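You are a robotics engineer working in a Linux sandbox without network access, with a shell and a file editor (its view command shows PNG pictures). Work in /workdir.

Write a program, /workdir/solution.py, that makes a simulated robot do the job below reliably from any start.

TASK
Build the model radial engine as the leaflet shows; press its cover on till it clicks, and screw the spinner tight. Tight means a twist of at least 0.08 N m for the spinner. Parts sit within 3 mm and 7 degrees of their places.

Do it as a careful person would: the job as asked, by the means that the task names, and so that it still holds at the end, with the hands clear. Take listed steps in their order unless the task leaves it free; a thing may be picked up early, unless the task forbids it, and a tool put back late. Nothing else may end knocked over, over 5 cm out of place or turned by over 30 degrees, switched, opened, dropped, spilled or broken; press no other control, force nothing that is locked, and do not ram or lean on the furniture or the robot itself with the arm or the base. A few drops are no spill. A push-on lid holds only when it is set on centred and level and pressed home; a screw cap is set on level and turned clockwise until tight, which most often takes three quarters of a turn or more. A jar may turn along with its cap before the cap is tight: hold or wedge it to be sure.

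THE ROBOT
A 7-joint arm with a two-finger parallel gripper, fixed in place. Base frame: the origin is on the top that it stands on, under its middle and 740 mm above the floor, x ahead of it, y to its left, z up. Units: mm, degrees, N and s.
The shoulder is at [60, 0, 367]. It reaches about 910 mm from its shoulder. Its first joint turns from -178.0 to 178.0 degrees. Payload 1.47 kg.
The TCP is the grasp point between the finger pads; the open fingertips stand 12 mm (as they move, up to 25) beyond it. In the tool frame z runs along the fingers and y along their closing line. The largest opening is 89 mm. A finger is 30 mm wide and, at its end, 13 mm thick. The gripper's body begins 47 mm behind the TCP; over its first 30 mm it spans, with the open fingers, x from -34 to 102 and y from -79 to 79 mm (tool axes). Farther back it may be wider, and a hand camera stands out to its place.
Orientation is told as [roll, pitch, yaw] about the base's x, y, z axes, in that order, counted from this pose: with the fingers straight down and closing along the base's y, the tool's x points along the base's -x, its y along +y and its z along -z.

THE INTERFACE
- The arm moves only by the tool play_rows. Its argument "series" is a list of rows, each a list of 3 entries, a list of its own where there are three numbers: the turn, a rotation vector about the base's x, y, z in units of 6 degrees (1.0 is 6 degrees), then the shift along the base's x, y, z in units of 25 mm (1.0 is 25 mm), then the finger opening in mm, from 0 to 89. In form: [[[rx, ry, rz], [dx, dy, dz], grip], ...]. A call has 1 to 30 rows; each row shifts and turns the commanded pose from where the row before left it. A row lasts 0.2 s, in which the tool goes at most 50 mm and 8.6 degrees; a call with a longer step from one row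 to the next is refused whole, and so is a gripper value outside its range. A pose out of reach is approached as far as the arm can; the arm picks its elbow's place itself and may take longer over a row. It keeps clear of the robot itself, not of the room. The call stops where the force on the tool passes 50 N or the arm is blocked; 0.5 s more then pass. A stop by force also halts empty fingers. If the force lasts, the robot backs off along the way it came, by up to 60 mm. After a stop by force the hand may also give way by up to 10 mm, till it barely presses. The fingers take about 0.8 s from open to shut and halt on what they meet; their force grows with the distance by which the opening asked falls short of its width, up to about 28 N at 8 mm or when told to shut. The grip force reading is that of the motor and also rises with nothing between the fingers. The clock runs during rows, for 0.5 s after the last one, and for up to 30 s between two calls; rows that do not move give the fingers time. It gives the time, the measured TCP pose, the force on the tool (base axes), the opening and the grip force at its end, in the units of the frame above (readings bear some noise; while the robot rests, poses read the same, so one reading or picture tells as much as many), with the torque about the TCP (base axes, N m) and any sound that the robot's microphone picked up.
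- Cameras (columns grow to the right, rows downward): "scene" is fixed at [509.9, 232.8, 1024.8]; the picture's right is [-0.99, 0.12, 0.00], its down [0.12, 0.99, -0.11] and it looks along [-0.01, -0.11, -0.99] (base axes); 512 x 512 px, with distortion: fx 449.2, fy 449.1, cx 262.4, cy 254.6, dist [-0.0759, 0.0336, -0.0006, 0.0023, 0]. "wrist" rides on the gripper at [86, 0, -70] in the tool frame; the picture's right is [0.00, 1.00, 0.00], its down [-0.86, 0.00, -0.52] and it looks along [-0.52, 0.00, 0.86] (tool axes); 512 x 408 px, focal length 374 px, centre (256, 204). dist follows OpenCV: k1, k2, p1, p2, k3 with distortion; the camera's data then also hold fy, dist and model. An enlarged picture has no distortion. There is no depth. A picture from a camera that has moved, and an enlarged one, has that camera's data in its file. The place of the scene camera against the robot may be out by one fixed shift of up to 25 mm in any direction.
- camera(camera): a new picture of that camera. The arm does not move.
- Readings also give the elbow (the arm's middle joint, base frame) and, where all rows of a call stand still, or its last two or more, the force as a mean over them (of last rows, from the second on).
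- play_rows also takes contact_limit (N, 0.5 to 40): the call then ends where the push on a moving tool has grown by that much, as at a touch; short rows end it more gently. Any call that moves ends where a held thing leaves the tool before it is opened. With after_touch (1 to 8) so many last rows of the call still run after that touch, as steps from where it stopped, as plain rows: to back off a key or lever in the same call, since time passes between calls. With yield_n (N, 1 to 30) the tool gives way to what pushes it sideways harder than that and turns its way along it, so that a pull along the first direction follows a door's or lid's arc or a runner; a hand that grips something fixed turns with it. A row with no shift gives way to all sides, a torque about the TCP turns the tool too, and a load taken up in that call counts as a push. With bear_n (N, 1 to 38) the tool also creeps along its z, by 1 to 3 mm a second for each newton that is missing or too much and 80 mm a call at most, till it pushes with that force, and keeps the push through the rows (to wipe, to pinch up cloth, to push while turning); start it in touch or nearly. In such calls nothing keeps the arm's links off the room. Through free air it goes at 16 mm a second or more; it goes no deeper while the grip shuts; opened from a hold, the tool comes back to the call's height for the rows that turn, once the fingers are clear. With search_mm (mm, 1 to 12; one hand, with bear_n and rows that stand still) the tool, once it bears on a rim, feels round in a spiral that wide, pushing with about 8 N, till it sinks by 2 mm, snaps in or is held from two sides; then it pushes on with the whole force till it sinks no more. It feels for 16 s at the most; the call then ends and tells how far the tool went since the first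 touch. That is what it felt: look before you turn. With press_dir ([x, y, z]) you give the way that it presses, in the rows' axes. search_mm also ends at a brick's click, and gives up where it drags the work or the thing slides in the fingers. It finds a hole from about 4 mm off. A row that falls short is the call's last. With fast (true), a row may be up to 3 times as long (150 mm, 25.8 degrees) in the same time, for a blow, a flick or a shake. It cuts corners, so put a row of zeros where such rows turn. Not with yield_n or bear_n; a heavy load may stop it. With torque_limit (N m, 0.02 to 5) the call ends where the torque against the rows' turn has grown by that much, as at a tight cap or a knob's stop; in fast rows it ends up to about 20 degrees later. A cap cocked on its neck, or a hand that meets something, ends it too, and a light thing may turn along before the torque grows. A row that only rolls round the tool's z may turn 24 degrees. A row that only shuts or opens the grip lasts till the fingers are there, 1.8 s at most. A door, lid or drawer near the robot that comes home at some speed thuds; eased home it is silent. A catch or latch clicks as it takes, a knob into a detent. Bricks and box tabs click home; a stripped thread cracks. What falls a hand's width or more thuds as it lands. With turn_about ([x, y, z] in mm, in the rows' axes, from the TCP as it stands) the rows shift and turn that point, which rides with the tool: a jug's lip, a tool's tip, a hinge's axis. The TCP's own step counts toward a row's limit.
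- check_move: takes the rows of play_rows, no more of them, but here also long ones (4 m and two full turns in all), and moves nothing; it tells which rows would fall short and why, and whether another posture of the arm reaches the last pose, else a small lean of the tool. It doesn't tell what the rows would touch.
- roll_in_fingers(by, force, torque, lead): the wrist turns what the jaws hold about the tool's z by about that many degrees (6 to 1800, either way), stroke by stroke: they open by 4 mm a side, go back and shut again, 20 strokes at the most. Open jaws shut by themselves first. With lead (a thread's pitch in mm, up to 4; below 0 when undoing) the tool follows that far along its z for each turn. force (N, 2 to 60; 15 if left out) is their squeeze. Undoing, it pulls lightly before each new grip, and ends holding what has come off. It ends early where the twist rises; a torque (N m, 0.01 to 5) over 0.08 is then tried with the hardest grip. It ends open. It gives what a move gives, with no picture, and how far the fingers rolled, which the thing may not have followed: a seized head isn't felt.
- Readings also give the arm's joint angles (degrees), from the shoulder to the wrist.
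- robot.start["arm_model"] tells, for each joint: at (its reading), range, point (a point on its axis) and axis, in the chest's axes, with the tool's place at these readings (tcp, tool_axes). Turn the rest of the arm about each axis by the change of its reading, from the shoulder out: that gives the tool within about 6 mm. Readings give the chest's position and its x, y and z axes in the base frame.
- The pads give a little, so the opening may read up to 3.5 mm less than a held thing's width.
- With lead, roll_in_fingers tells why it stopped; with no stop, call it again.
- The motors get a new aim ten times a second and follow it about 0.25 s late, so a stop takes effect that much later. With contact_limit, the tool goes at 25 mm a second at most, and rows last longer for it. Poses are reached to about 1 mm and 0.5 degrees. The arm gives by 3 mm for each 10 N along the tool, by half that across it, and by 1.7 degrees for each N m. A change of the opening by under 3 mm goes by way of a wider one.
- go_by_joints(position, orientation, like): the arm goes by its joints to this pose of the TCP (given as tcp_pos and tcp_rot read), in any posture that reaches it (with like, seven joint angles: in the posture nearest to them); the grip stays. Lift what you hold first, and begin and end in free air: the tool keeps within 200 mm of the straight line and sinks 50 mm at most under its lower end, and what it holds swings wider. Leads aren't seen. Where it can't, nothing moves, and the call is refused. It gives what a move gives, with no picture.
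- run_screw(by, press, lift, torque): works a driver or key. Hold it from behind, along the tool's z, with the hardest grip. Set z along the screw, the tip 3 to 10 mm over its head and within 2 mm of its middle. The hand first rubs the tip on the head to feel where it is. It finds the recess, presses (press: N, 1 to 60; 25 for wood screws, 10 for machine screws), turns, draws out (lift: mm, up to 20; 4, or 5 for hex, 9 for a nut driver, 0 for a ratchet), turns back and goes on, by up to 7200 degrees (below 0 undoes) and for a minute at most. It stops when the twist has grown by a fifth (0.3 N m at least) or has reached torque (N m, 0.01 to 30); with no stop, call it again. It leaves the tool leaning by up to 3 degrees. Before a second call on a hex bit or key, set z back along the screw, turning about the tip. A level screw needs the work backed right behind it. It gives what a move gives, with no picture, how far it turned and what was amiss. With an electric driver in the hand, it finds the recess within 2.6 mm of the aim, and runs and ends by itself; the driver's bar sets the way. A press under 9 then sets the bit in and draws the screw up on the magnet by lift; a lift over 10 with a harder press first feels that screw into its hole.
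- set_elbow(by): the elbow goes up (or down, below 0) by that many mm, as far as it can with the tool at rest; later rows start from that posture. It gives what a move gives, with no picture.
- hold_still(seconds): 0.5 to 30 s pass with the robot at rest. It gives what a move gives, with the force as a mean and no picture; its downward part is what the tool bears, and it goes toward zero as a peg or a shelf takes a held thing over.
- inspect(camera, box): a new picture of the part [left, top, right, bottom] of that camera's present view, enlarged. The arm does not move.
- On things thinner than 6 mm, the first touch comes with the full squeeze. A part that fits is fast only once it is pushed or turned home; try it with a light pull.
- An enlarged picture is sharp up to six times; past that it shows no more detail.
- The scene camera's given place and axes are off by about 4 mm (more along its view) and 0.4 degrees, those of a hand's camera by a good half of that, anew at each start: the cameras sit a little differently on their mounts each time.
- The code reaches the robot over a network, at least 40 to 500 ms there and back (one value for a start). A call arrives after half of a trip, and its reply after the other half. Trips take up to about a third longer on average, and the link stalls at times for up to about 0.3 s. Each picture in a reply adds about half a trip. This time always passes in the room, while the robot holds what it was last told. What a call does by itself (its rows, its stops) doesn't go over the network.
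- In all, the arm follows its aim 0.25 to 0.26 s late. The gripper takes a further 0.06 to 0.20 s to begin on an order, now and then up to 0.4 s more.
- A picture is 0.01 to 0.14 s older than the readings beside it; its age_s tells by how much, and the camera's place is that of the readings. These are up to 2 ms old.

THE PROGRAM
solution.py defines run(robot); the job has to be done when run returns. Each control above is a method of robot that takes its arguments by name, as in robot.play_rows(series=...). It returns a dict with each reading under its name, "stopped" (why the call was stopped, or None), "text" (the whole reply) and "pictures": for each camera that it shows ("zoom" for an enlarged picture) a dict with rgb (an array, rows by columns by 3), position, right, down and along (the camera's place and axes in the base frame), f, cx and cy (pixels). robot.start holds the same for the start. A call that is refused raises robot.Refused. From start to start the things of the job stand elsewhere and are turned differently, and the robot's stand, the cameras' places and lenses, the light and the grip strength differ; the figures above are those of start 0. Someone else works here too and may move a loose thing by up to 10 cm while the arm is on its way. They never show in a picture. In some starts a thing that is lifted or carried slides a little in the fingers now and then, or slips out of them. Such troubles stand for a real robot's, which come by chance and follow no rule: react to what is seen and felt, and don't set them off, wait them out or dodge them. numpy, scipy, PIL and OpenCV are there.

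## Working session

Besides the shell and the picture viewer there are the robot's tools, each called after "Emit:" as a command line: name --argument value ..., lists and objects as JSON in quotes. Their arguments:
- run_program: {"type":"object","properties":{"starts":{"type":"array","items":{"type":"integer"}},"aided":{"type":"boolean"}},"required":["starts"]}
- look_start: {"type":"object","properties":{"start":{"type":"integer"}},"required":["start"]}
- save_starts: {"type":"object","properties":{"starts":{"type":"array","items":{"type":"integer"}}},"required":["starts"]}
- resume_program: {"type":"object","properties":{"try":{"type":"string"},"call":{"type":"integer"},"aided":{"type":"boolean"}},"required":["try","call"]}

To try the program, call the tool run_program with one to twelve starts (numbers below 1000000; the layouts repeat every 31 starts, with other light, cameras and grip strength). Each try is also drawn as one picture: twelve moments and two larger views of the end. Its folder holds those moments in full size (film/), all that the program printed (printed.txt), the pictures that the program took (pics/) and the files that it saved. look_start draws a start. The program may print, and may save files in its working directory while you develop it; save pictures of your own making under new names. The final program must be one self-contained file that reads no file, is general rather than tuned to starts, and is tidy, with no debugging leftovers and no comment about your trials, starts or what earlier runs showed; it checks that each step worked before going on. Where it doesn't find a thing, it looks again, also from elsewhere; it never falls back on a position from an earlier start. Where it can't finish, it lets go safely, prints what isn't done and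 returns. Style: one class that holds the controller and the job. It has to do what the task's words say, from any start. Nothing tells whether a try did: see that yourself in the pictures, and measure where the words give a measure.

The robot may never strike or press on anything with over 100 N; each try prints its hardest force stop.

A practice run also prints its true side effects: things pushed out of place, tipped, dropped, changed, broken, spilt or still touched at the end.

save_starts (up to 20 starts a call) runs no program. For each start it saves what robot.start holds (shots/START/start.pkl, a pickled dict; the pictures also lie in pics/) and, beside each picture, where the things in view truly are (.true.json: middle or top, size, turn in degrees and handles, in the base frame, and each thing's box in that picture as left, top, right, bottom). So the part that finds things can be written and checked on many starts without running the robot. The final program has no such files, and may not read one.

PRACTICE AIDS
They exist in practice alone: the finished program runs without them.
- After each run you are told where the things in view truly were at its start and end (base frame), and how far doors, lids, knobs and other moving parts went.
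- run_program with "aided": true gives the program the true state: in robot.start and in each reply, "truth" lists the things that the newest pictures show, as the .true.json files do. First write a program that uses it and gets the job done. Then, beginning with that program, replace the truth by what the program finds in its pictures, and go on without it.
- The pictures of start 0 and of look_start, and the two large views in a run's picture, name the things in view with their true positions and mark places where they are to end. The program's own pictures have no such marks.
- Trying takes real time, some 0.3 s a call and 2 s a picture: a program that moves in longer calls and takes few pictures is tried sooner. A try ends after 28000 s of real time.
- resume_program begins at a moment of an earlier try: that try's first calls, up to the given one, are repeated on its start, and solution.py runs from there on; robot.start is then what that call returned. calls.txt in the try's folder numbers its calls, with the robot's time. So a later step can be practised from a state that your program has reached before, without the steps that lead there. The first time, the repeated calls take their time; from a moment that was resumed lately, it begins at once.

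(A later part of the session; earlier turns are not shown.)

```bash
cd /workdir && ls && wc -l src/*.py
```

```text
an.py
base.py
cal0.py
dbg.py
dbg1.py
dev.py
e1.py
e2.py
ik.py
lg.sh
m1.py
m2.py
main1.py
main2.py
main3.py
main4.py
mk.sh
mkd.py
p.py
p2.py
pics
runs
shots
solution.py
src
start0
t1.py
t10.py
t11.py
t2.py
t3.py
t4.py
t5.py
t6.py
t7.py
t8.py
t9.py
tile.py
  155 src/a_geom.py
   92 src/b_kit.py
  225 src/c_vision.py
  139 src/d_hand.py
  192 src/e_find.py
  267 src/f_grasp.py
  521 src/m_job.py
 1591 total
```

```bash
cd /workdir && cat src/a_geom.py src/b_kit.py
```

```text
import functools
import itertools
from types import SimpleNamespace as Record

import cv2
import numpy as np
from scipy import ndimage
from scipy.spatial import ConvexHull, cKDTree
from scipy.spatial.transform import Rotation

# ---------------------------------------------------------------- poses (4 x 4; mm, degrees)

X, Y, Z = np.eye(3)


def unit(v):
    v = np.asarray(v, float)
    return v / np.maximum(np.linalg.norm(v, axis=-1, keepdims=True), 1e-12)


def shift(x, y=None, z=None):
    pose = np.eye(4)
    pose[:3, 3] = x if y is None else (x, y, z)
    return pose


def turn(rotvec, about=(0, 0, 0)):
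    pose = np.eye(4)
    pose[:3, :3] = Rotation.from_rotvec(np.asarray(rotvec, float), degrees=True).as_matrix()
    pose[:3, 3] = about - pose[:3, :3] @ about
    return pose


def inverse(pose):
    out = np.eye(4)
    out[:3, :3] = pose[:3, :3].T
    out[:3, 3] = -pose[:3, :3].T @ pose[:3, 3]
    return out


def apply(pose, points):
    return np.asarray(points, float) @ pose[:3, :3].T + pose[:3, 3]


def rotvec_between(a, b):
    """The turn, about the base axes, that takes pose a to pose b."""
    return Rotation.from_matrix(b[:3, :3] @ a[:3, :3].T).as_rotvec(degrees=True)


def swing(a, b):
    """The least turn that takes direction a to direction b."""
    axis = np.cross(a, b)
    return unit(axis) * np.degrees(np.arctan2(np.linalg.norm(axis), np.dot(a, b)))


def angle(a, b):
    return float(np.degrees(np.arccos(np.clip(np.dot(unit(a), unit(b)), -1, 1))))


def wrap(degrees, period=360.0):
    return (degrees + period / 2) % period - period / 2


def heading(v):
    return float(np.degrees(np.arctan2(v[1], v[0])))


def level(degrees):
    return np.array([np.cos(np.radians(degrees)), np.sin(np.radians(degrees)), 0.0])


def distance(a, b):
    return float(np.linalg.norm(np.asarray(a, float) - b))


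# ---------------------------------------------------------------- shapes


def convex(points):
    """A convex solid as (corners, outward triangles)."""
    points = np.asarray(points, float)
    hull = ConvexHull(points)
    faces = hull.simplices.copy()
    a, b, c = points[faces].transpose(1, 0, 2)
    inward = np.sum(np.cross(b - a, c - a) * hull.equations[:, :3], axis=1) < 0
    faces[inward] = faces[inward, ::-1]
    return points, faces


def block(xs, ys, zs, bevel=0.0):
    corners = np.array(list(itertools.product(xs, ys, zs)), float)
    if not bevel:
        return convex(corners)
    inward = np.sign(corners.mean(0) - corners) * bevel
    return convex(np.vstack([corners + inward * (1 - axis) for axis in np.eye(3)]))


def loft(sections):
    """A solid through a closed run of closed sections that have the same number of corners."""
    sections = np.asarray(sections, float)
    rings, sides = sections.shape[:2]
    i, k = np.meshgrid(np.arange(rings), np.arange(sides), indexing="ij")
    a, b, c, d = (((i + di) % rings * sides + (k + dk) % sides).ravel()
                  for di, dk in ((0, 0), (0, 1), (1, 1), (1, 0)))
    return sections.reshape(-1, 3), np.vstack([np.c_[a, b, c], np.c_[a, c, d]])


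def lathe(profile, sides=48):
    """A solid turned about z; its profile of (radius, z) runs up the outside and down the inside."""
    ring = np.array([level(360 * k / sides) for k in range(sides)])
    return loft([ring * max(r, 1e-3) + Z * z for r, z in profile])


def rod(start, end, radius, sides=16):
    start, end = np.asarray(start, float), np.asarray(end, float)
    ring = apply(turn(swing(Z, unit(end - start))), [level(360 * k / sides) * radius for k in range(sides)])
    return convex(np.vstack([ring + start, ring + end]))


def moved(pose, solid):
    return apply(pose, solid[0]), solid[1]


def shape(solids, spacing=2.0, crease=28.0):
    """Triangles of the solids, and sample points on their edges with the two faces' normals."""
    triangles, points, tangents, normals = [], [], [], []
    for corners, faces in solids:
        tri = corners[faces]
        cross = np.cross(tri[:, 1] - tri[:, 0], tri[:, 2] - tri[:, 0])
        triangles.append(tri[np.linalg.norm(cross, axis=1) > 0.02])
        ends = np.sort(np.vstack([faces[:, [0, 1]], faces[:, [1, 2]], faces[:, [2, 0]]]), axis=1)
        order = np.lexsort(ends.T)
        pairs = unit(cross)[order % len(faces)].reshape(-1, 2, 3)
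        for (a, b), pair in zip(corners[ends[order][::2]], pairs):
            length = distance(a, b)
            if length > 0.2 and pair[0] @ pair[1] < 0.9999:
                n = int(length / spacing + 0.83) or 1
                points += [a + (b - a) * (k + 0.5) / n for k in range(n)]
                tangents += [(b - a) / length] * n
                normals += [pair] * n
    normals = np.array(normals)
    sharp = np.sum(normals[:, 0] * normals[:, 1], axis=1) < np.cos(np.radians(crease))
    return Record(triangles=np.vstack(triangles), points=np.array(points), tangents=np.array(tangents),
                  normals=normals, sharp=sharp)


def joined(placed):
    """One shape out of several (pose, shape) pairs."""
    return Record(triangles=np.vstack([apply(pose, m.triangles) for pose, m in placed]),
                  points=np.vstack([apply(pose, m.points) for pose, m in placed]),
                  tangents=np.vstack([m.tangents @ pose[:3, :3].T for pose, m in placed]),
                  normals=np.vstack([m.normals @ pose[:3, :3].T for pose, m in placed]),
                  sharp=np.concatenate([m.sharp for _, m in placed]))


# ---------------------------------------------------------------- the kit
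# The engine's frame lies on the mat under the shaft; its x points through the slot that faces the leaflet.

MAT_TOP = 10.0
MAT_X, MAT_Y = (-134.7, 176.2), (-298.0, 298.3)
PLINTH_TOP, SLOT_FLOOR, CASE_TOP, SHAFT_TOP = 16.0, 34.0, 56.0, 116.0
COVER_TOP, PIN_TOP, PIN_CIRCLE = 65.5, 77.9, 17.6
ORDER = (["exhaust ring"] + ["cylinder"] * 7 + ["cover", "ignition ring"] + ["small gear"] * 3
         + ["large gear", "housing", "propeller", "hub plate", "spinner"])
SEAT_HEIGHT = {"exhaust ring": PLINTH_TOP, "cylinder": 35.1, "cover": CASE_TOP, "ignition ring": 58.1, "small gear": COVER_TOP,
               "large gear": COVER_TOP, "housing": COVER_TOP, "propeller": 88.7, "hub plate": 99.6, "spinner": 103.7}
ENTRY_HEIGHT = {"exhaust ring": CASE_TOP, "cylinder": CASE_TOP, "ignition ring": COVER_TOP, "small gear": PIN_TOP}


def crankcase_solids():
    slope = np.tan(np.pi / 7)
    sevenths = [turn(Z * 360 * k / 7) for k in range(7)]
    core = ((23.0, SLOT_FLOOR), (23.0, CASE_TOP - 1.3), (21.85, CASE_TOP))
    posts = [convex([(x, side * y, z) for z, b in ((SLOT_FLOOR, 0), (CASE_TOP - 1.25, 0), (CASE_TOP - 0.25, 1.2))
                     for x, y in ((27 + b, 6.4 + b), (33, 6.4 + b), (33, 33 * slope), (27 + b, (27 + b) * slope))])
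             for side in (1, -1)]
    return [block((-54.6, 54.6), (-54.6, 54.6), (6.5, PLINTH_TOP)),
            lathe([(0, PLINTH_TOP), (36.6, PLINTH_TOP), (36.6, SLOT_FLOOR), (0, SLOT_FLOOR)]),
            convex([apply(t, (r, r * slope, z)) for t in sevenths for r, z in core]),
            lathe([(0, CASE_TOP), (4, CASE_TOP), (4, SHAFT_TOP - 1), (3, SHAFT_TOP), (0, SHAFT_TOP)], 24),
            *[moved(t, post) for t in sevenths for post in posts]]


def cylinder_solids():
    """Its x runs from the T-shaped foot to the rocker boxes, which are on top."""
    foot = convex([(x, side * (9 - b), z) for x in (-27, -23.8) for side in (1, -1) for z, b in ((0, 1), (1, 0), (19.2, 0))])
    solids = [foot, block((-23.8, -16.8), (-6, 6), (3.8, 15.7)), block((-16.8, -14.5), (-10.95, 10.95), (0, 19.3)),
              rod((-14.5, 0, 10), (9.7, 0, 10), 9.95, 24), rod((9.7, 0, 10), (18.6, 0, 10), 9.95, 24)]
    for side in (1, -1):
        solids += [block((19.8, 27.4), (side * 2.0, side * 9.5), (10.2, 21.2), 1.0),
                   rod((-14.5, side * 4.0, 20.2), (19.8, side * 6.2, 20.2), 0.7, 6)]
    return solids


def propeller_solids():
    stations = [(11, 0.01, 0), (11, 5.9, -0.3), (30, 9.2, 2.9), (62, 11.2, 2.5), (92, 7.2, 1.1), (100, 3, 0.5), (100, 0.01, 0)]
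    blade = loft([[(x, w, 5.8 + rise), (x, 0, 5.8 + w / 9), (x, -w, 5.8 - rise), (x, 0, 5.8 - w / 9)] for x, w, rise in stations])
    return [tube(4.4, 11.95, 10.9), blade, moved(turn(Z * 180), blade)]


def tube(bore, radius, height, sides=48):
    return lathe([(bore, 0), (radius, 0), (radius, height), (bore, height)], sides)


def gear(bore, radius):
    """Its faces show the teeth's mean radius, its flanks their tips."""
    return lathe([(bore, 0), (radius, 0), (radius + 0.7, 1.6), (radius + 0.7, 8.4), (radius, 10), (bore, 10)], 36)


def kit_part(name, solids, period, cue, match, tilt, rests=(), crease=28.0, raised=0.0):
    """period: the turn about z after which the part looks the same (0 for a round one); cue: how it shows; match: the least
    that its edges match a picture of it; tilt: how far it may lean on the mat's edge; rests: turns to its other ways of lying; raised: it lies on rails."""
    corners = np.vstack([solid[0] for solid in solids])
    radius = np.linalg.norm(corners[:, :2], axis=1).max()
    spacing = np.clip(radius / 18, 1.0, 2.0)
    middle, foot = Z * corners[:, 2].max() / 2, np.abs(corners[corners[:, 2] < 0.5, 1]).max()
    model = shape(solids, spacing, crease)
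    return Record(name=name, period=period, cue=cue, match=match, tilt=tilt, raised=raised, radius=radius, middle=middle,
                  topple=0.6 * np.degrees(np.arctan2(foot, middle[2])), rests=[np.eye(4)] + [turn(rest) for rest in rests],
                  turns=np.array([turn(Z * yaw) for yaw in range(0, 360, period or 15)]),
                  model=model, rough=shape(solids, 2 * spacing, crease), grasps=grasps_of(name, model))


def build_kit():
    exhaust = [tube(37.7, 45.85, 11.7, 64)] + [block((s * 44, s * 67.8), (-6, 6), (0, 12), 1.0) for s in (1, -1)]
    ignition = [lathe([(30.5, 0), (38, 0), (38, 8.2), (33.6, 8.2), (33.6, 1.1), (30.5, 1.1)], 64)]
    ignition += [block((s * 37.3, s * 53.7), (-6.2, 6.2), (0, 11.6), 0.6) for s in (1, -1)]
    cover = [lathe([(4.4, 0), (35.5, 0), (35.5, 2.1), (29.85, 2.1), (29.85, 9.5), (4.4, 9.5)], 64)]
    pin = lathe([(0, 9.5), (2.55, 9.5), (2.55, 21.1), (1.8, 21.9), (0, 21.9)], 16)
    cover += [moved(shift(level(120 * k) * PIN_CIRCLE), pin) for k in range(3)]
    housing = lathe([(4.35, 0), (29.4, 0), (29.4, 13.8), (26.5, 17.7), (22.6, 19.7), (13, 22), (4.35, 23.2)], 64)
    spinner = lathe([(0, 0), (12.85, 0), (13.1, 13.2), (10, 21.6), (4.2, 27), (0, 27.1)])
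    parts = [kit_part("exhaust ring", exhaust, 180, "warm", 0.3, 12), kit_part("ignition ring", ignition, 180, "warm", 0.3, 16),
             kit_part("propeller", propeller_solids(), 180, "warm", 0.4, 8), kit_part("housing", [housing], 0, "blue", 0.25, 20, crease=40),
             kit_part("spinner", [spinner], 0, "red", 0.3, 40, [Y * 90], crease=60), kit_part("cover", cover, 120, "pale", 0.3, 16),
             kit_part("cylinder", cylinder_solids(), 360, "busy", 0.22, 36, [X * 90, X * -90]),
             kit_part("hub plate", [tube(4.6, 12.9, 4.1)], 0, "solid", 0.4, 24, raised=7.0),
             kit_part("large gear", [gear(4.4, 9.15)], 0, "solid", 0.3, 60, [Y * 90]),
             kit_part("small gear", [gear(2.86, 6.76)], 0, "busy", 0.3, 60, [Y * 90])]
    return {part.name: part for part in parts}


MAT = shape([block(MAT_X, MAT_Y, (-MAT_TOP, 0))], 5.0)
FRAME = shape([block((-62, 62), (-62, 62), (0, 6.5))], 5.0)
RAILS = shape([block((127, 143), (-4, 16), (0, 6.8))], 5.0)
LEAFLET_HALF, LEAFLET_TOP = 214.0, 240.0
LEAFLET = shape([block((x, x + 6), (-LEAFLET_HALF, LEAFLET_HALF), (0, x + 8)) for x in np.arange(0, LEAFLET_TOP, 6)], 50.0)
```

```bash
cd /workdir && cat src/c_vision.py src/d_hand.py
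```

```text
# ---------------------------------------------------------------- fitting shapes to pictures

UPRIGHT = np.diag([0, 0, 1e4, 1e4, 1e4, 0])


def make_view(picture, error=np.zeros(6), hiding=None):
    """A picture with its camera; error is the camera's shift and turn on its mount, hiding the fingers."""
    axes = np.array([picture["right"], picture["down"], picture["along"]], float)
    u, _, vt = np.linalg.svd(axes)
    axes = u @ vt
    tone = np.sqrt(np.asarray(picture["rgb"], np.float32) + 8) * 16
    return Record(picture=picture, rgb=np.asarray(picture["rgb"], np.uint8), hiding=hiding,
                  tone=cv2.GaussianBlur(tone, (0, 0), 0.8), f=float(picture["f"]),
                  centre=np.array([picture["cx"], picture["cy"]], float) - 0.5,
                  eye=picture["position"] + error[:3] @ axes, axes=turn(error[3:])[:3, :3] @ axes)


def project(view, points):
    local = (points - view.eye) @ view.axes.T
    return local[..., :2] / np.maximum(local[..., 2:], 1.0) * view.f + view.centre


def pixels(image, uv):
    uv = np.asarray(uv, np.float32)
    return cv2.remap(image, uv[..., 0], uv[..., 1], cv2.INTER_LINEAR, borderMode=cv2.BORDER_REPLICATE)


def hidden(eye, points, triangles, slack=0.4):
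    """Which points lie behind one of the triangles, seen from eye."""
    a, b, c = (triangles - eye).transpose(1, 0, 2)
    normal = np.cross(b - a, c - a)
    depth = np.sum(normal * a, axis=1)
    front = depth < 0
    a, b, c = a[front], b[front], c[front]
    rays = (points - eye).astype(np.float32)
    hit = rays @ np.cross(a, b).T.astype(np.float32) <= 0
    hit &= rays @ np.cross(b, c).T.astype(np.float32) <= 0
    hit &= rays @ np.cross(c, a).T.astype(np.float32) <= 0
    i, j = np.nonzero(hit)
    facing = np.minimum(np.sum(rays[i] * normal[front][j], axis=1), -1e-9)
    ahead = (1 - depth[front][j] / facing) * np.linalg.norm(rays[i], axis=1) > slack
    return np.bincount(i[ahead], minlength=len(points)) > 0


def outline(model, eye, exact=True):
    """Indices of the edge samples that show from eye, which is given in the model's frame."""
    facing = np.einsum("nij,nj->ni", model.normals, unit(eye - model.points))
    rim = facing[:, 0] * facing[:, 1] < 0
    index = np.nonzero(np.where(model.sharp, facing.max(1) > 0.03, rim))[0]
    return index[~hidden(eye, model.points[index], model.triangles)] if exact else index


def find_edges(model, pose, view, reach):
    """For each edge sample in sight: the steps of colour within reach (mm) across its edge."""
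    index = outline(model, apply(inverse(pose), view.eye))
    points = apply(pose, model.points[index])
    uv = project(view, points)
    along = project(view, points + 0.1 * model.tangents[index] @ pose[:3, :3].T) - uv
    scale = view.f / distance(pose[:3, 3], view.eye)
    keep = np.all((uv > 3) & (uv < np.array(view.rgb.shape[1::-1]) - 4), axis=1)
    keep &= np.linalg.norm(along, axis=1) > 0.02 * scale
    if view.hiding is not None and keep.any():
        keep &= ~hidden(view.eye, points, view.hiding)
    if keep.sum() < 5:
        return None
    index, uv, along = index[keep], uv[keep], unit(along[keep])
    across = along[:, ::-1] * (1, -1)
    steps = np.arange(-np.ceil(reach * scale) - 3, np.ceil(reach * scale) + 4)
    line = uv[:, None] + steps[:, None] * across[:, None]
    strip = np.array([pixels(view.tone, line + k * along[:, None]) for k in (-2, 0, 2)])
    slope = np.linalg.norm(strip.mean(0)[:, 2:] - strip.mean(0)[:, :-2], axis=2) / 2
    skew = np.linalg.norm(strip[2] - strip[0], axis=2)[:, 1:-1] / 4
    left, mid, right = slope[:, :-2], slope[:, 1:-1], slope[:, 2:]
    strength = mid ** 2 / (mid ** 2 + 36 + 12 * skew[:, 1:-1] ** 2) * ((mid > left) & (mid >= right))
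    offsets = steps[2:-2] + np.clip((left - right) / np.minimum(2 * (left + right - 2 * mid), -1e-6), -0.5, 0.5)
    best = np.argsort(-strength, axis=1)[:, :8]
    return Record(points=model.points[index], uv=uv, across=across, scale=scale,
                  offsets=np.take_along_axis(offsets, best, 1), strength=np.take_along_axis(strength, best, 1))


def edge_terms(edges, pose, view, sigma):
    """Misses (mm), weights, world points and the misses' gradients for one view's edges."""
    points = apply(pose, edges.points)
    now = np.sum((project(view, points) - edges.uv) * edges.across, axis=1)
    gaps = (edges.offsets - now[:, None]) / edges.scale
    sigma = max(sigma, 0.7 / edges.scale)
    pull = edges.strength * np.exp(-0.5 * (gaps / sigma) ** 2)
    miss = np.sum(pull ** 2 * gaps, axis=1) / (np.sum(pull ** 2, axis=1) + 1e-12)
    local = (points - view.eye) @ view.axes.T
    gradient = np.c_[edges.across, -np.sum(edges.across * local[:, :2], axis=1) / local[:, 2]]
    gradient *= view.f / edges.scale / local[:, 2:]
    return miss, pull.max(1), points, gradient @ view.axes


def nudged(pose, step):
    return shift(step[:3]) @ turn(step[3:], pose[:3, 3]) @ pose


def fit(model, pose, views, sigmas=(1.2, 0.6, 0.3, 0.15), prior=None):
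    """Pull a pose onto the pictures' edges. prior: (pose, 6 x 6 information). Gives pose and match (0 to 1)."""
    match = 0.0
    for sigma in sigmas:
        seen = [(e, v) for v in views if (e := find_edges(model, pose, v, 3 * sigma)) is not None]
        if not seen:
            return pose, 0.0
        for _ in range(5):
            miss, weight, points, gradient = map(np.concatenate, zip(*[edge_terms(e, pose, v, sigma) for e, v in seen]))
            rows = np.c_[gradient, np.radians(np.cross(points - pose[:3, 3], gradient))]
            trust = weight / (4 * sigma) ** 2
            lhs, rhs = rows.T @ (rows * trust[:, None]) + np.diag([0.02] * 3 + [0.01] * 3), rows.T @ (trust * miss)
            if prior is not None:
                lhs += prior[1]
                rhs += prior[1] @ np.r_[prior[0][:3, 3] - pose[:3, 3], rotvec_between(pose, prior[0])]
            pose = nudged(pose, 1.3 * np.linalg.solve(lhs, rhs))
        match = float(weight.mean())
    return pose, match


def rough_mounting(model, pose, centre, pictures):
    """An upright model's pose and the camera's shift on its mount, from where each picture alone shows the model."""
    rows, places = [np.c_[np.zeros((3, 2)), 0.1 * np.eye(3)]], [np.zeros(3)]
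    for view in map(make_view, pictures):
        seen, match = fit(model, search(model, [pose], [view], centre, 12, 0.7)[0], [view], prior=(pose, UPRIGHT))
        ray = centre - view.eye
        rows.append(match * np.c_[np.eye(2), (np.outer(ray / ray[2], Z) - np.eye(3))[:2] @ view.axes.T])
        places.append(match * (seen - pose)[:2, 3])
    answer = np.linalg.lstsq(np.vstack(rows), np.concatenate(places), rcond=None)[0]
    return shift(*answer[:2], 0) @ pose, np.r_[answer[2:], 0, 0, 0]


def calibrate(model, pose, error, pictures, sigmas=(0.8, 0.4, 0.2, 0.12)):
    """Fit an upright model at a known height together with the hand camera's mounting error."""
    free = [0, 1, 5, 6, 7, 8, 9, 10, 11]
    belief = np.r_[np.zeros(6), np.full(3, 1 / 3.0 ** 2), np.full(3, 1 / 0.25 ** 2)]
    for sigma in sigmas:
        edges = [find_edges(model, pose, make_view(p, error), 3 * sigma) for p in pictures]
        for _ in range(5):
            lhs, rhs, weights = np.diag(belief + 1e-3), -belief * np.r_[np.zeros(6), error], []
            for seen, picture in zip(edges, pictures):
                if seen is None:
                    continue
                view = make_view(picture, error)
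                miss, weight, points, gradient = edge_terms(seen, pose, view, sigma)
                rows = np.c_[gradient, np.radians(np.cross(points - pose[:3, 3], gradient)), -gradient @ view.axes.T,
                             np.radians(np.cross(points - view.eye, gradient)) @ view.axes.T]
                trust = weight / (6 * sigma) ** 2
                lhs += rows.T @ (rows * trust[:, None])
                rhs += rows.T @ (trust * miss)
                weights.append(weight)
            step = np.zeros(12)
            step[free] = 1.3 * np.linalg.solve(lhs[np.ix_(free, free)], rhs[free])
            pose, error = nudged(pose, step[:6]), error + step[6:]
    return pose, error, float(np.concatenate(weights).mean()) if weights else 0.0


def plane_picture(view, frame, xs, ys, image=None):
    """The picture laid onto the plane z = 0 of frame (rows along ys), and where the camera saw that plane."""
    points = apply(frame, np.dstack([*np.meshgrid(xs, ys), np.zeros((len(ys), len(xs)))]))
    uv = project(view, points)
    inside = np.all((uv >= 0) & (uv <= np.array(view.rgb.shape[1::-1]) - 1), axis=2)
    return pixels(view.rgb if image is None else image, uv), inside & ((points - view.eye) @ view.axes[2] > 0)


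def edge_maps(view, centre, half, cell):
    """On the level plane through centre: how near each cell is to an edge of each of twelve directions."""
    steps = np.arange(-half, half + 1) * cell
    blur = max(0.4 * cell * view.f / distance(centre, view.eye), 0.3)
    flat, inside = plane_picture(view, shift(centre), steps, steps, cv2.GaussianBlur(view.tone, (0, 0), blur))
    gx, gy = cv2.Sobel(flat, cv2.CV_32F, 1, 0) / 8, cv2.Sobel(flat, cv2.CV_32F, 0, 1) / 8
    xx, yy, xy = np.sum(gx * gx, 2), np.sum(gy * gy, 2), np.sum(gx * gy, 2)
    energy, normal = xx + yy, 0.5 * np.arctan2(2 * xy, xx - yy)
    strength = energy / (energy + 50) * ndimage.binary_erosion(inside, iterations=2)
    maps = [strength * np.cos(normal - np.pi * (k / 12 + 0.5)) ** 12 for k in range(12)]
    return np.array([cv2.GaussianBlur(cv2.dilate(m.astype(np.float32), np.ones((3, 3))), (0, 0), 1.0) for m in maps])


def search(model, guesses, views, centre, span, cell, keep=6):
    """Slide each guessed pose over a level square of +-span; gives the poses that cover most edges."""
    size = np.linalg.norm(apply(guesses[0], model.points) - centre, axis=1).max()
    reach, half = int(span / cell), int((span + 1.4 * size + 8) / cell)
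    windows = [np.lib.stride_tricks.sliding_window_view(edge_maps(v, centre, half, cell), (2 * reach + 1,) * 2, (1, 2))
               for v in views]
    found = []
    for guess in guesses:
        total, count = np.zeros((2 * reach + 1,) * 2, np.float32), 0
        for view, window in zip(views, windows):
            index = outline(model, apply(inverse(guess), view.eye))
            points = apply(guess, model.points[index])
            ends = np.array([points, points + model.tangents[index] @ guess[:3, :3].T]) - view.eye
            ends = (view.eye + ends * (centre[2] - view.eye[2]) / ends[..., 2:] - centre)[..., :2] / cell
            way = ends[1] - ends[0]
            bins = np.rint(np.arctan2(way[:, 1], way[:, 0]) * 12 / np.pi).astype(int) % 12
            column, row = np.clip(np.rint(ends[0]).astype(int) + half - reach, 0, 2 * (half - reach)).T
            total += window[bins, row, column].sum(0)
            count += len(index)
        row, column = np.unravel_index(total.argmax(), total.shape)
        found.append((total.max() / max(count, 1), shift((column - reach) * cell, (row - reach) * cell, 0) @ guess))
    return [pose for _, pose in sorted(found, key=lambda entry: -entry[0])[:keep]]


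def greenness(rgb):
    red, green, blue = np.moveaxis(rgb.astype(np.float32), -1, 0)
    return (green - red - 2 * np.maximum(blue - 1.15 * green, 0)) / (red + green + 10)


def find_mat(views):
    """The engine's frame, roughly and up to a half turn, from the green mat round it; and how well that fits."""
    steps = np.arange(-1100, 1101, 5.0)
    votes = np.zeros((len(steps),) * 2, np.float32)
    for view in views:
        flat, inside = plane_picture(view, shift(0, 0, MAT_TOP), steps, steps, cv2.blur(view.rgb, (3, 3)))
        votes = np.where(inside & (greenness(flat) > 0.1), 1, np.where(inside & (votes == 0), -1, votes)).astype(np.float32)
    grid = np.dstack([*np.meshgrid(*[np.arange(-400, 401, 5.0)] * 2), np.zeros((161, 161))])
    best = (-1.0, np.eye(4))
    for yaw in range(0, 360, 3):
        x, y, _ = np.moveaxis(apply(turn(-Z * yaw), grid), -1, 0)
        outside = np.maximum.reduce([MAT_X[0] - x, x - MAT_X[1], MAT_Y[0] - y, y - MAT_Y[1]])
        stencil = np.where((outside < 0) & (np.maximum(abs(x), abs(y)) > 61), 1.0, -1.0 * (outside < 40))
        score = cv2.filter2D(votes, -1, stencil.astype(np.float32), borderType=cv2.BORDER_CONSTANT) / np.abs(stencil).sum()
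        row, column = np.unravel_index(score.argmax(), score.shape)
        if score.max() > best[0]:
            best = (float(score.max()), shift(steps[column], steps[row], MAT_TOP) @ turn(Z * yaw))
    return best[1], best[0]


# ---------------------------------------------------------------- the arm, the hand and the room they need

SHOULDER = np.array([60.0, 0.0, 367.0])
FINGERS_DOWN = np.diag([-1.0, 1.0, -1.0, 1.0])
STAND_X, STAND_Y, STAND_Z, PEDESTAL = (-127.0, 157.0), (-127.0, 227.0), (53.0, 107.0), 138.0
STAND = shape([block(STAND_X, STAND_Y, STAND_Z), rod(0 * Z, STAND_Z[0] * Z, PEDESTAL - 12, 24)], 50.0)
FULL_OPENING, RELEASE, LIFT = 89.0, 5.0, 14.0


def pose_of(position, orientation):
    pose = shift(position)
    pose[:3, :3] = Rotation.from_euler("xyz", orientation, degrees=True).as_matrix()
    return pose @ FINGERS_DOWN


def camera_pose(picture):
    view = make_view({**picture, "rgb": np.zeros((2, 2, 3))})
    pose = shift(view.eye)
    pose[:3, :3] = view.axes.T
    return pose


def polar(hands):
    """Radius, bearing and height round the first joint; sideways and inward lean; spin (180: camera outward)."""
    offset, x, z = hands[..., :3, 3] - SHOULDER, hands[..., :3, 0], hands[..., :3, 2]
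    bearing = np.arctan2(offset[..., 1], offset[..., 0])
    lean, way = np.degrees(np.arccos(np.clip(-z[..., 2], -1, 1))), np.arctan2(z[..., 1], z[..., 0]) - bearing
    back = -x - (z - Z) * x[..., 2:] / np.maximum(1 - z[..., 2:], 1e-6)
    spin = np.degrees(np.arctan2(back[..., 1], back[..., 0]) - bearing) % 360
    return np.stack([np.hypot(offset[..., 0], offset[..., 1]), np.degrees(bearing), hands[..., 2, 3],
                     lean * np.sin(way), -lean * np.cos(way), spin], -1)


def from_polar(q):
    place = SHOULDER * (1, 1, 0) + level(q[1]) * q[0] + Z * q[2]
    return shift(place) @ turn(Z * q[1]) @ turn((q[3], q[4], 0)) @ turn(Z * q[5]) @ FINGERS_DOWN


def wrist_of(hands):
    """The wrist's centre, which lies off the tool's axis in the plane of the arm."""
    z = hands[..., :3, 2]
    flange = hands[..., :3, 3] - 247 * z
    return flange - 76 * unit(np.cross(z, np.cross(Z, flange - SHOULDER)))


def strain(hands):
    """How awkward poses are for the arm; infinite where they are out of reach."""
    _, bearing, _, sideways, inward, spin = np.moveaxis(polar(hands), -1, 0)
    wrist = wrist_of(hands) - SHOULDER
    stretch = np.linalg.norm(wrist, axis=-1)
    ahead = wrist[..., 0] * np.cos(np.radians(bearing)) + wrist[..., 1] * np.sin(np.radians(bearing))
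    spare = 168 - abs(spin - 180) - abs(sideways) * np.interp(stretch, (200, 450), (1.6, 0.4))
    cost = (np.maximum(np.maximum(stretch - 590, 210 - stretch), 0) / 25 + np.maximum(40 - spare, 0) / 25 + abs(spin - 180) / 400
            + (sideways / 20) ** 2 + (inward / 45) ** 2)
    return np.where((140 < stretch) & (stretch < 642) & (ahead > 90) & (spare > 0) & (abs(sideways) < 48), cost, np.inf)


def fingertip(opening):
    """How far the fingertips stand beyond the TCP; the fingers swing on a linkage."""
    return 25.4 - 50.5 + np.sqrt(50.5 ** 2 - (opening / 2 - 10) ** 2)


def skin(xs, ys, zs, spacing):
    """Points on the faces of a box."""
    axes = [np.linspace(a, b, int(abs(b - a) / spacing) + 2) for a, b in (xs, ys, zs)]
    grid = np.stack(np.meshgrid(*axes, indexing="ij"), -1)
    outer = np.ones(grid.shape[:3], bool)
    outer[1:-1, 1:-1, 1:-1] = False
    return grid[outer]


@functools.lru_cache(maxsize=None)
def hand_points(width, opening):
    """The room that the hand takes while it shuts from opening to width, in the tool's frame; fingertips first."""
    tip = max(fingertip(width), fingertip(opening))
    half = np.vstack([skin((-15, 15), (width / 2 + 1, opening / 2 + 13), (tip - 9, tip), 4),
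                      skin((-15, 15), (width / 2 + 1, opening / 2 + 14), (tip - 38, tip - 14), 7),
                      skin((-15, 15), (width / 2, opening / 2 + 24), (tip - 48, tip - 43), 8),
                      skin((-15, 15), (opening / 2, min(opening / 2 + 34, 80)), (-47, min(tip - 53, -35)), 9),
                      skin((-9, 9), (50, 81), (-90, -45), 9), skin((-29, 29), (0, 52), (-55, -47), 8),
                      skin((-36, 36), (0, 52), (-150, -77), 16), skin((-57, -32), (0, 25), (-120, -80), 9),
                      skin((36, 80), (0, 7), (-125, -88), 9),
                      apply(shift(86, 0, -70) @ turn(Y * -31), skin((-19, 15), (0, 17), (-28, 2), 7))])
    half = half[np.argsort(-half[:, 2], kind="stable")]
    rings = [level(a) * r + Z * z for a in range(0, 360, 30) for r, z in ((52, -165), (45, -200), (45, -240), (45, -290))]
    return np.vstack([np.stack([half, half * (1, -1, 1)], 1).reshape(-1, 3), rings]).astype(np.float32)


def finger_faces(hand, opening):
    """Triangles round both fingers, a little oversize: what they hide from the camera."""
    tip = fingertip(opening) + 0.6
    fingers = [block((-15.8, 15.8), (s * (opening / 2 - 0.4), s * (opening / 2 + 30)), (-47, tip)) for s in (1, -1)]
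    return apply(hand, np.vstack([corners[faces] for corners, faces in fingers]))


def height_map(placed):
    """The heights of some (pose, shape) pairs, in cells of 1 mm round the base."""
    heights = np.zeros((2000, 2000), np.float32)
    triangles = np.vstack([apply(pose, model.triangles) for pose, model in placed])
    triangles = triangles[np.cross(triangles[:, 1] - triangles[:, 0], triangles[:, 2] - triangles[:, 0])[:, 2] > 0.01]
    for corners in triangles[np.argsort(triangles[:, :, 2].max(1))]:
        cv2.fillConvexPoly(heights, np.rint((corners[:, :2] + 1000) * 8).astype(np.int32), float(corners[:, 2].max()), shift=3)
    return heights


def widened(heights, by):
    return cv2.dilate(heights, cv2.getStructuringElement(cv2.MORPH_ELLIPSE, (2 * by + 1,) * 2))


def height_under(heights, points):
    cells = np.clip(points[..., :2] + 1000.5, 0, 1999).astype(np.int32)
    return heights[cells[..., 1], cells[..., 0]]


def clearance(heights, points, overhang=False):
    """The least height of the points over the map and the robot's stand, whose plate overhangs its foot."""
    x, y, z = np.moveaxis(points, -1, 0)
    stand = (x > STAND_X[0]) & (x < STAND_X[1]) & (y > STAND_Y[0]) & (y < STAND_Y[1])
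    if overhang:
        stand &= (z > STAND_Z[0] + np.maximum(x + 4 - STAND_X[1], 0)) | (x * x + y * y < PEDESTAL ** 2)
    return np.min(z - np.maximum(height_under(heights, points), stand * np.float32(STAND_Z[1])), axis=-1)


def spread(poses, points):
    """The points as each of the poses carries them."""
    poses = np.asarray(poses, np.float32)
    return np.asarray(points, np.float32) @ np.swapaxes(poses[..., :3, :3], -1, -2) + poses[..., None, :3, 3]


def hand_clearance(heights, hands, points, overhang=False):
    underside = np.array([level(a) * r - Z * d for a in range(0, 360, 30) for r, d in ((25, 62), (50, 55), (75, 30))])
    return np.minimum(clearance(heights, spread(hands, points), overhang), clearance(heights, wrist_of(hands)[..., None, :] + underside))


def line(start, end, step, turn_step=7.0):
    """Poses along the straight way from start (left out) to end."""
    spin = rotvec_between(start, end)
    count = int(max(distance(start[:3, 3], end[:3, 3]) / step, np.linalg.norm(spin) / turn_step)) + 1
    return [nudged(start, np.r_[end[:3, 3] - start[:3, 3], spin] * (k + 1) / count) for k in range(count)]
```

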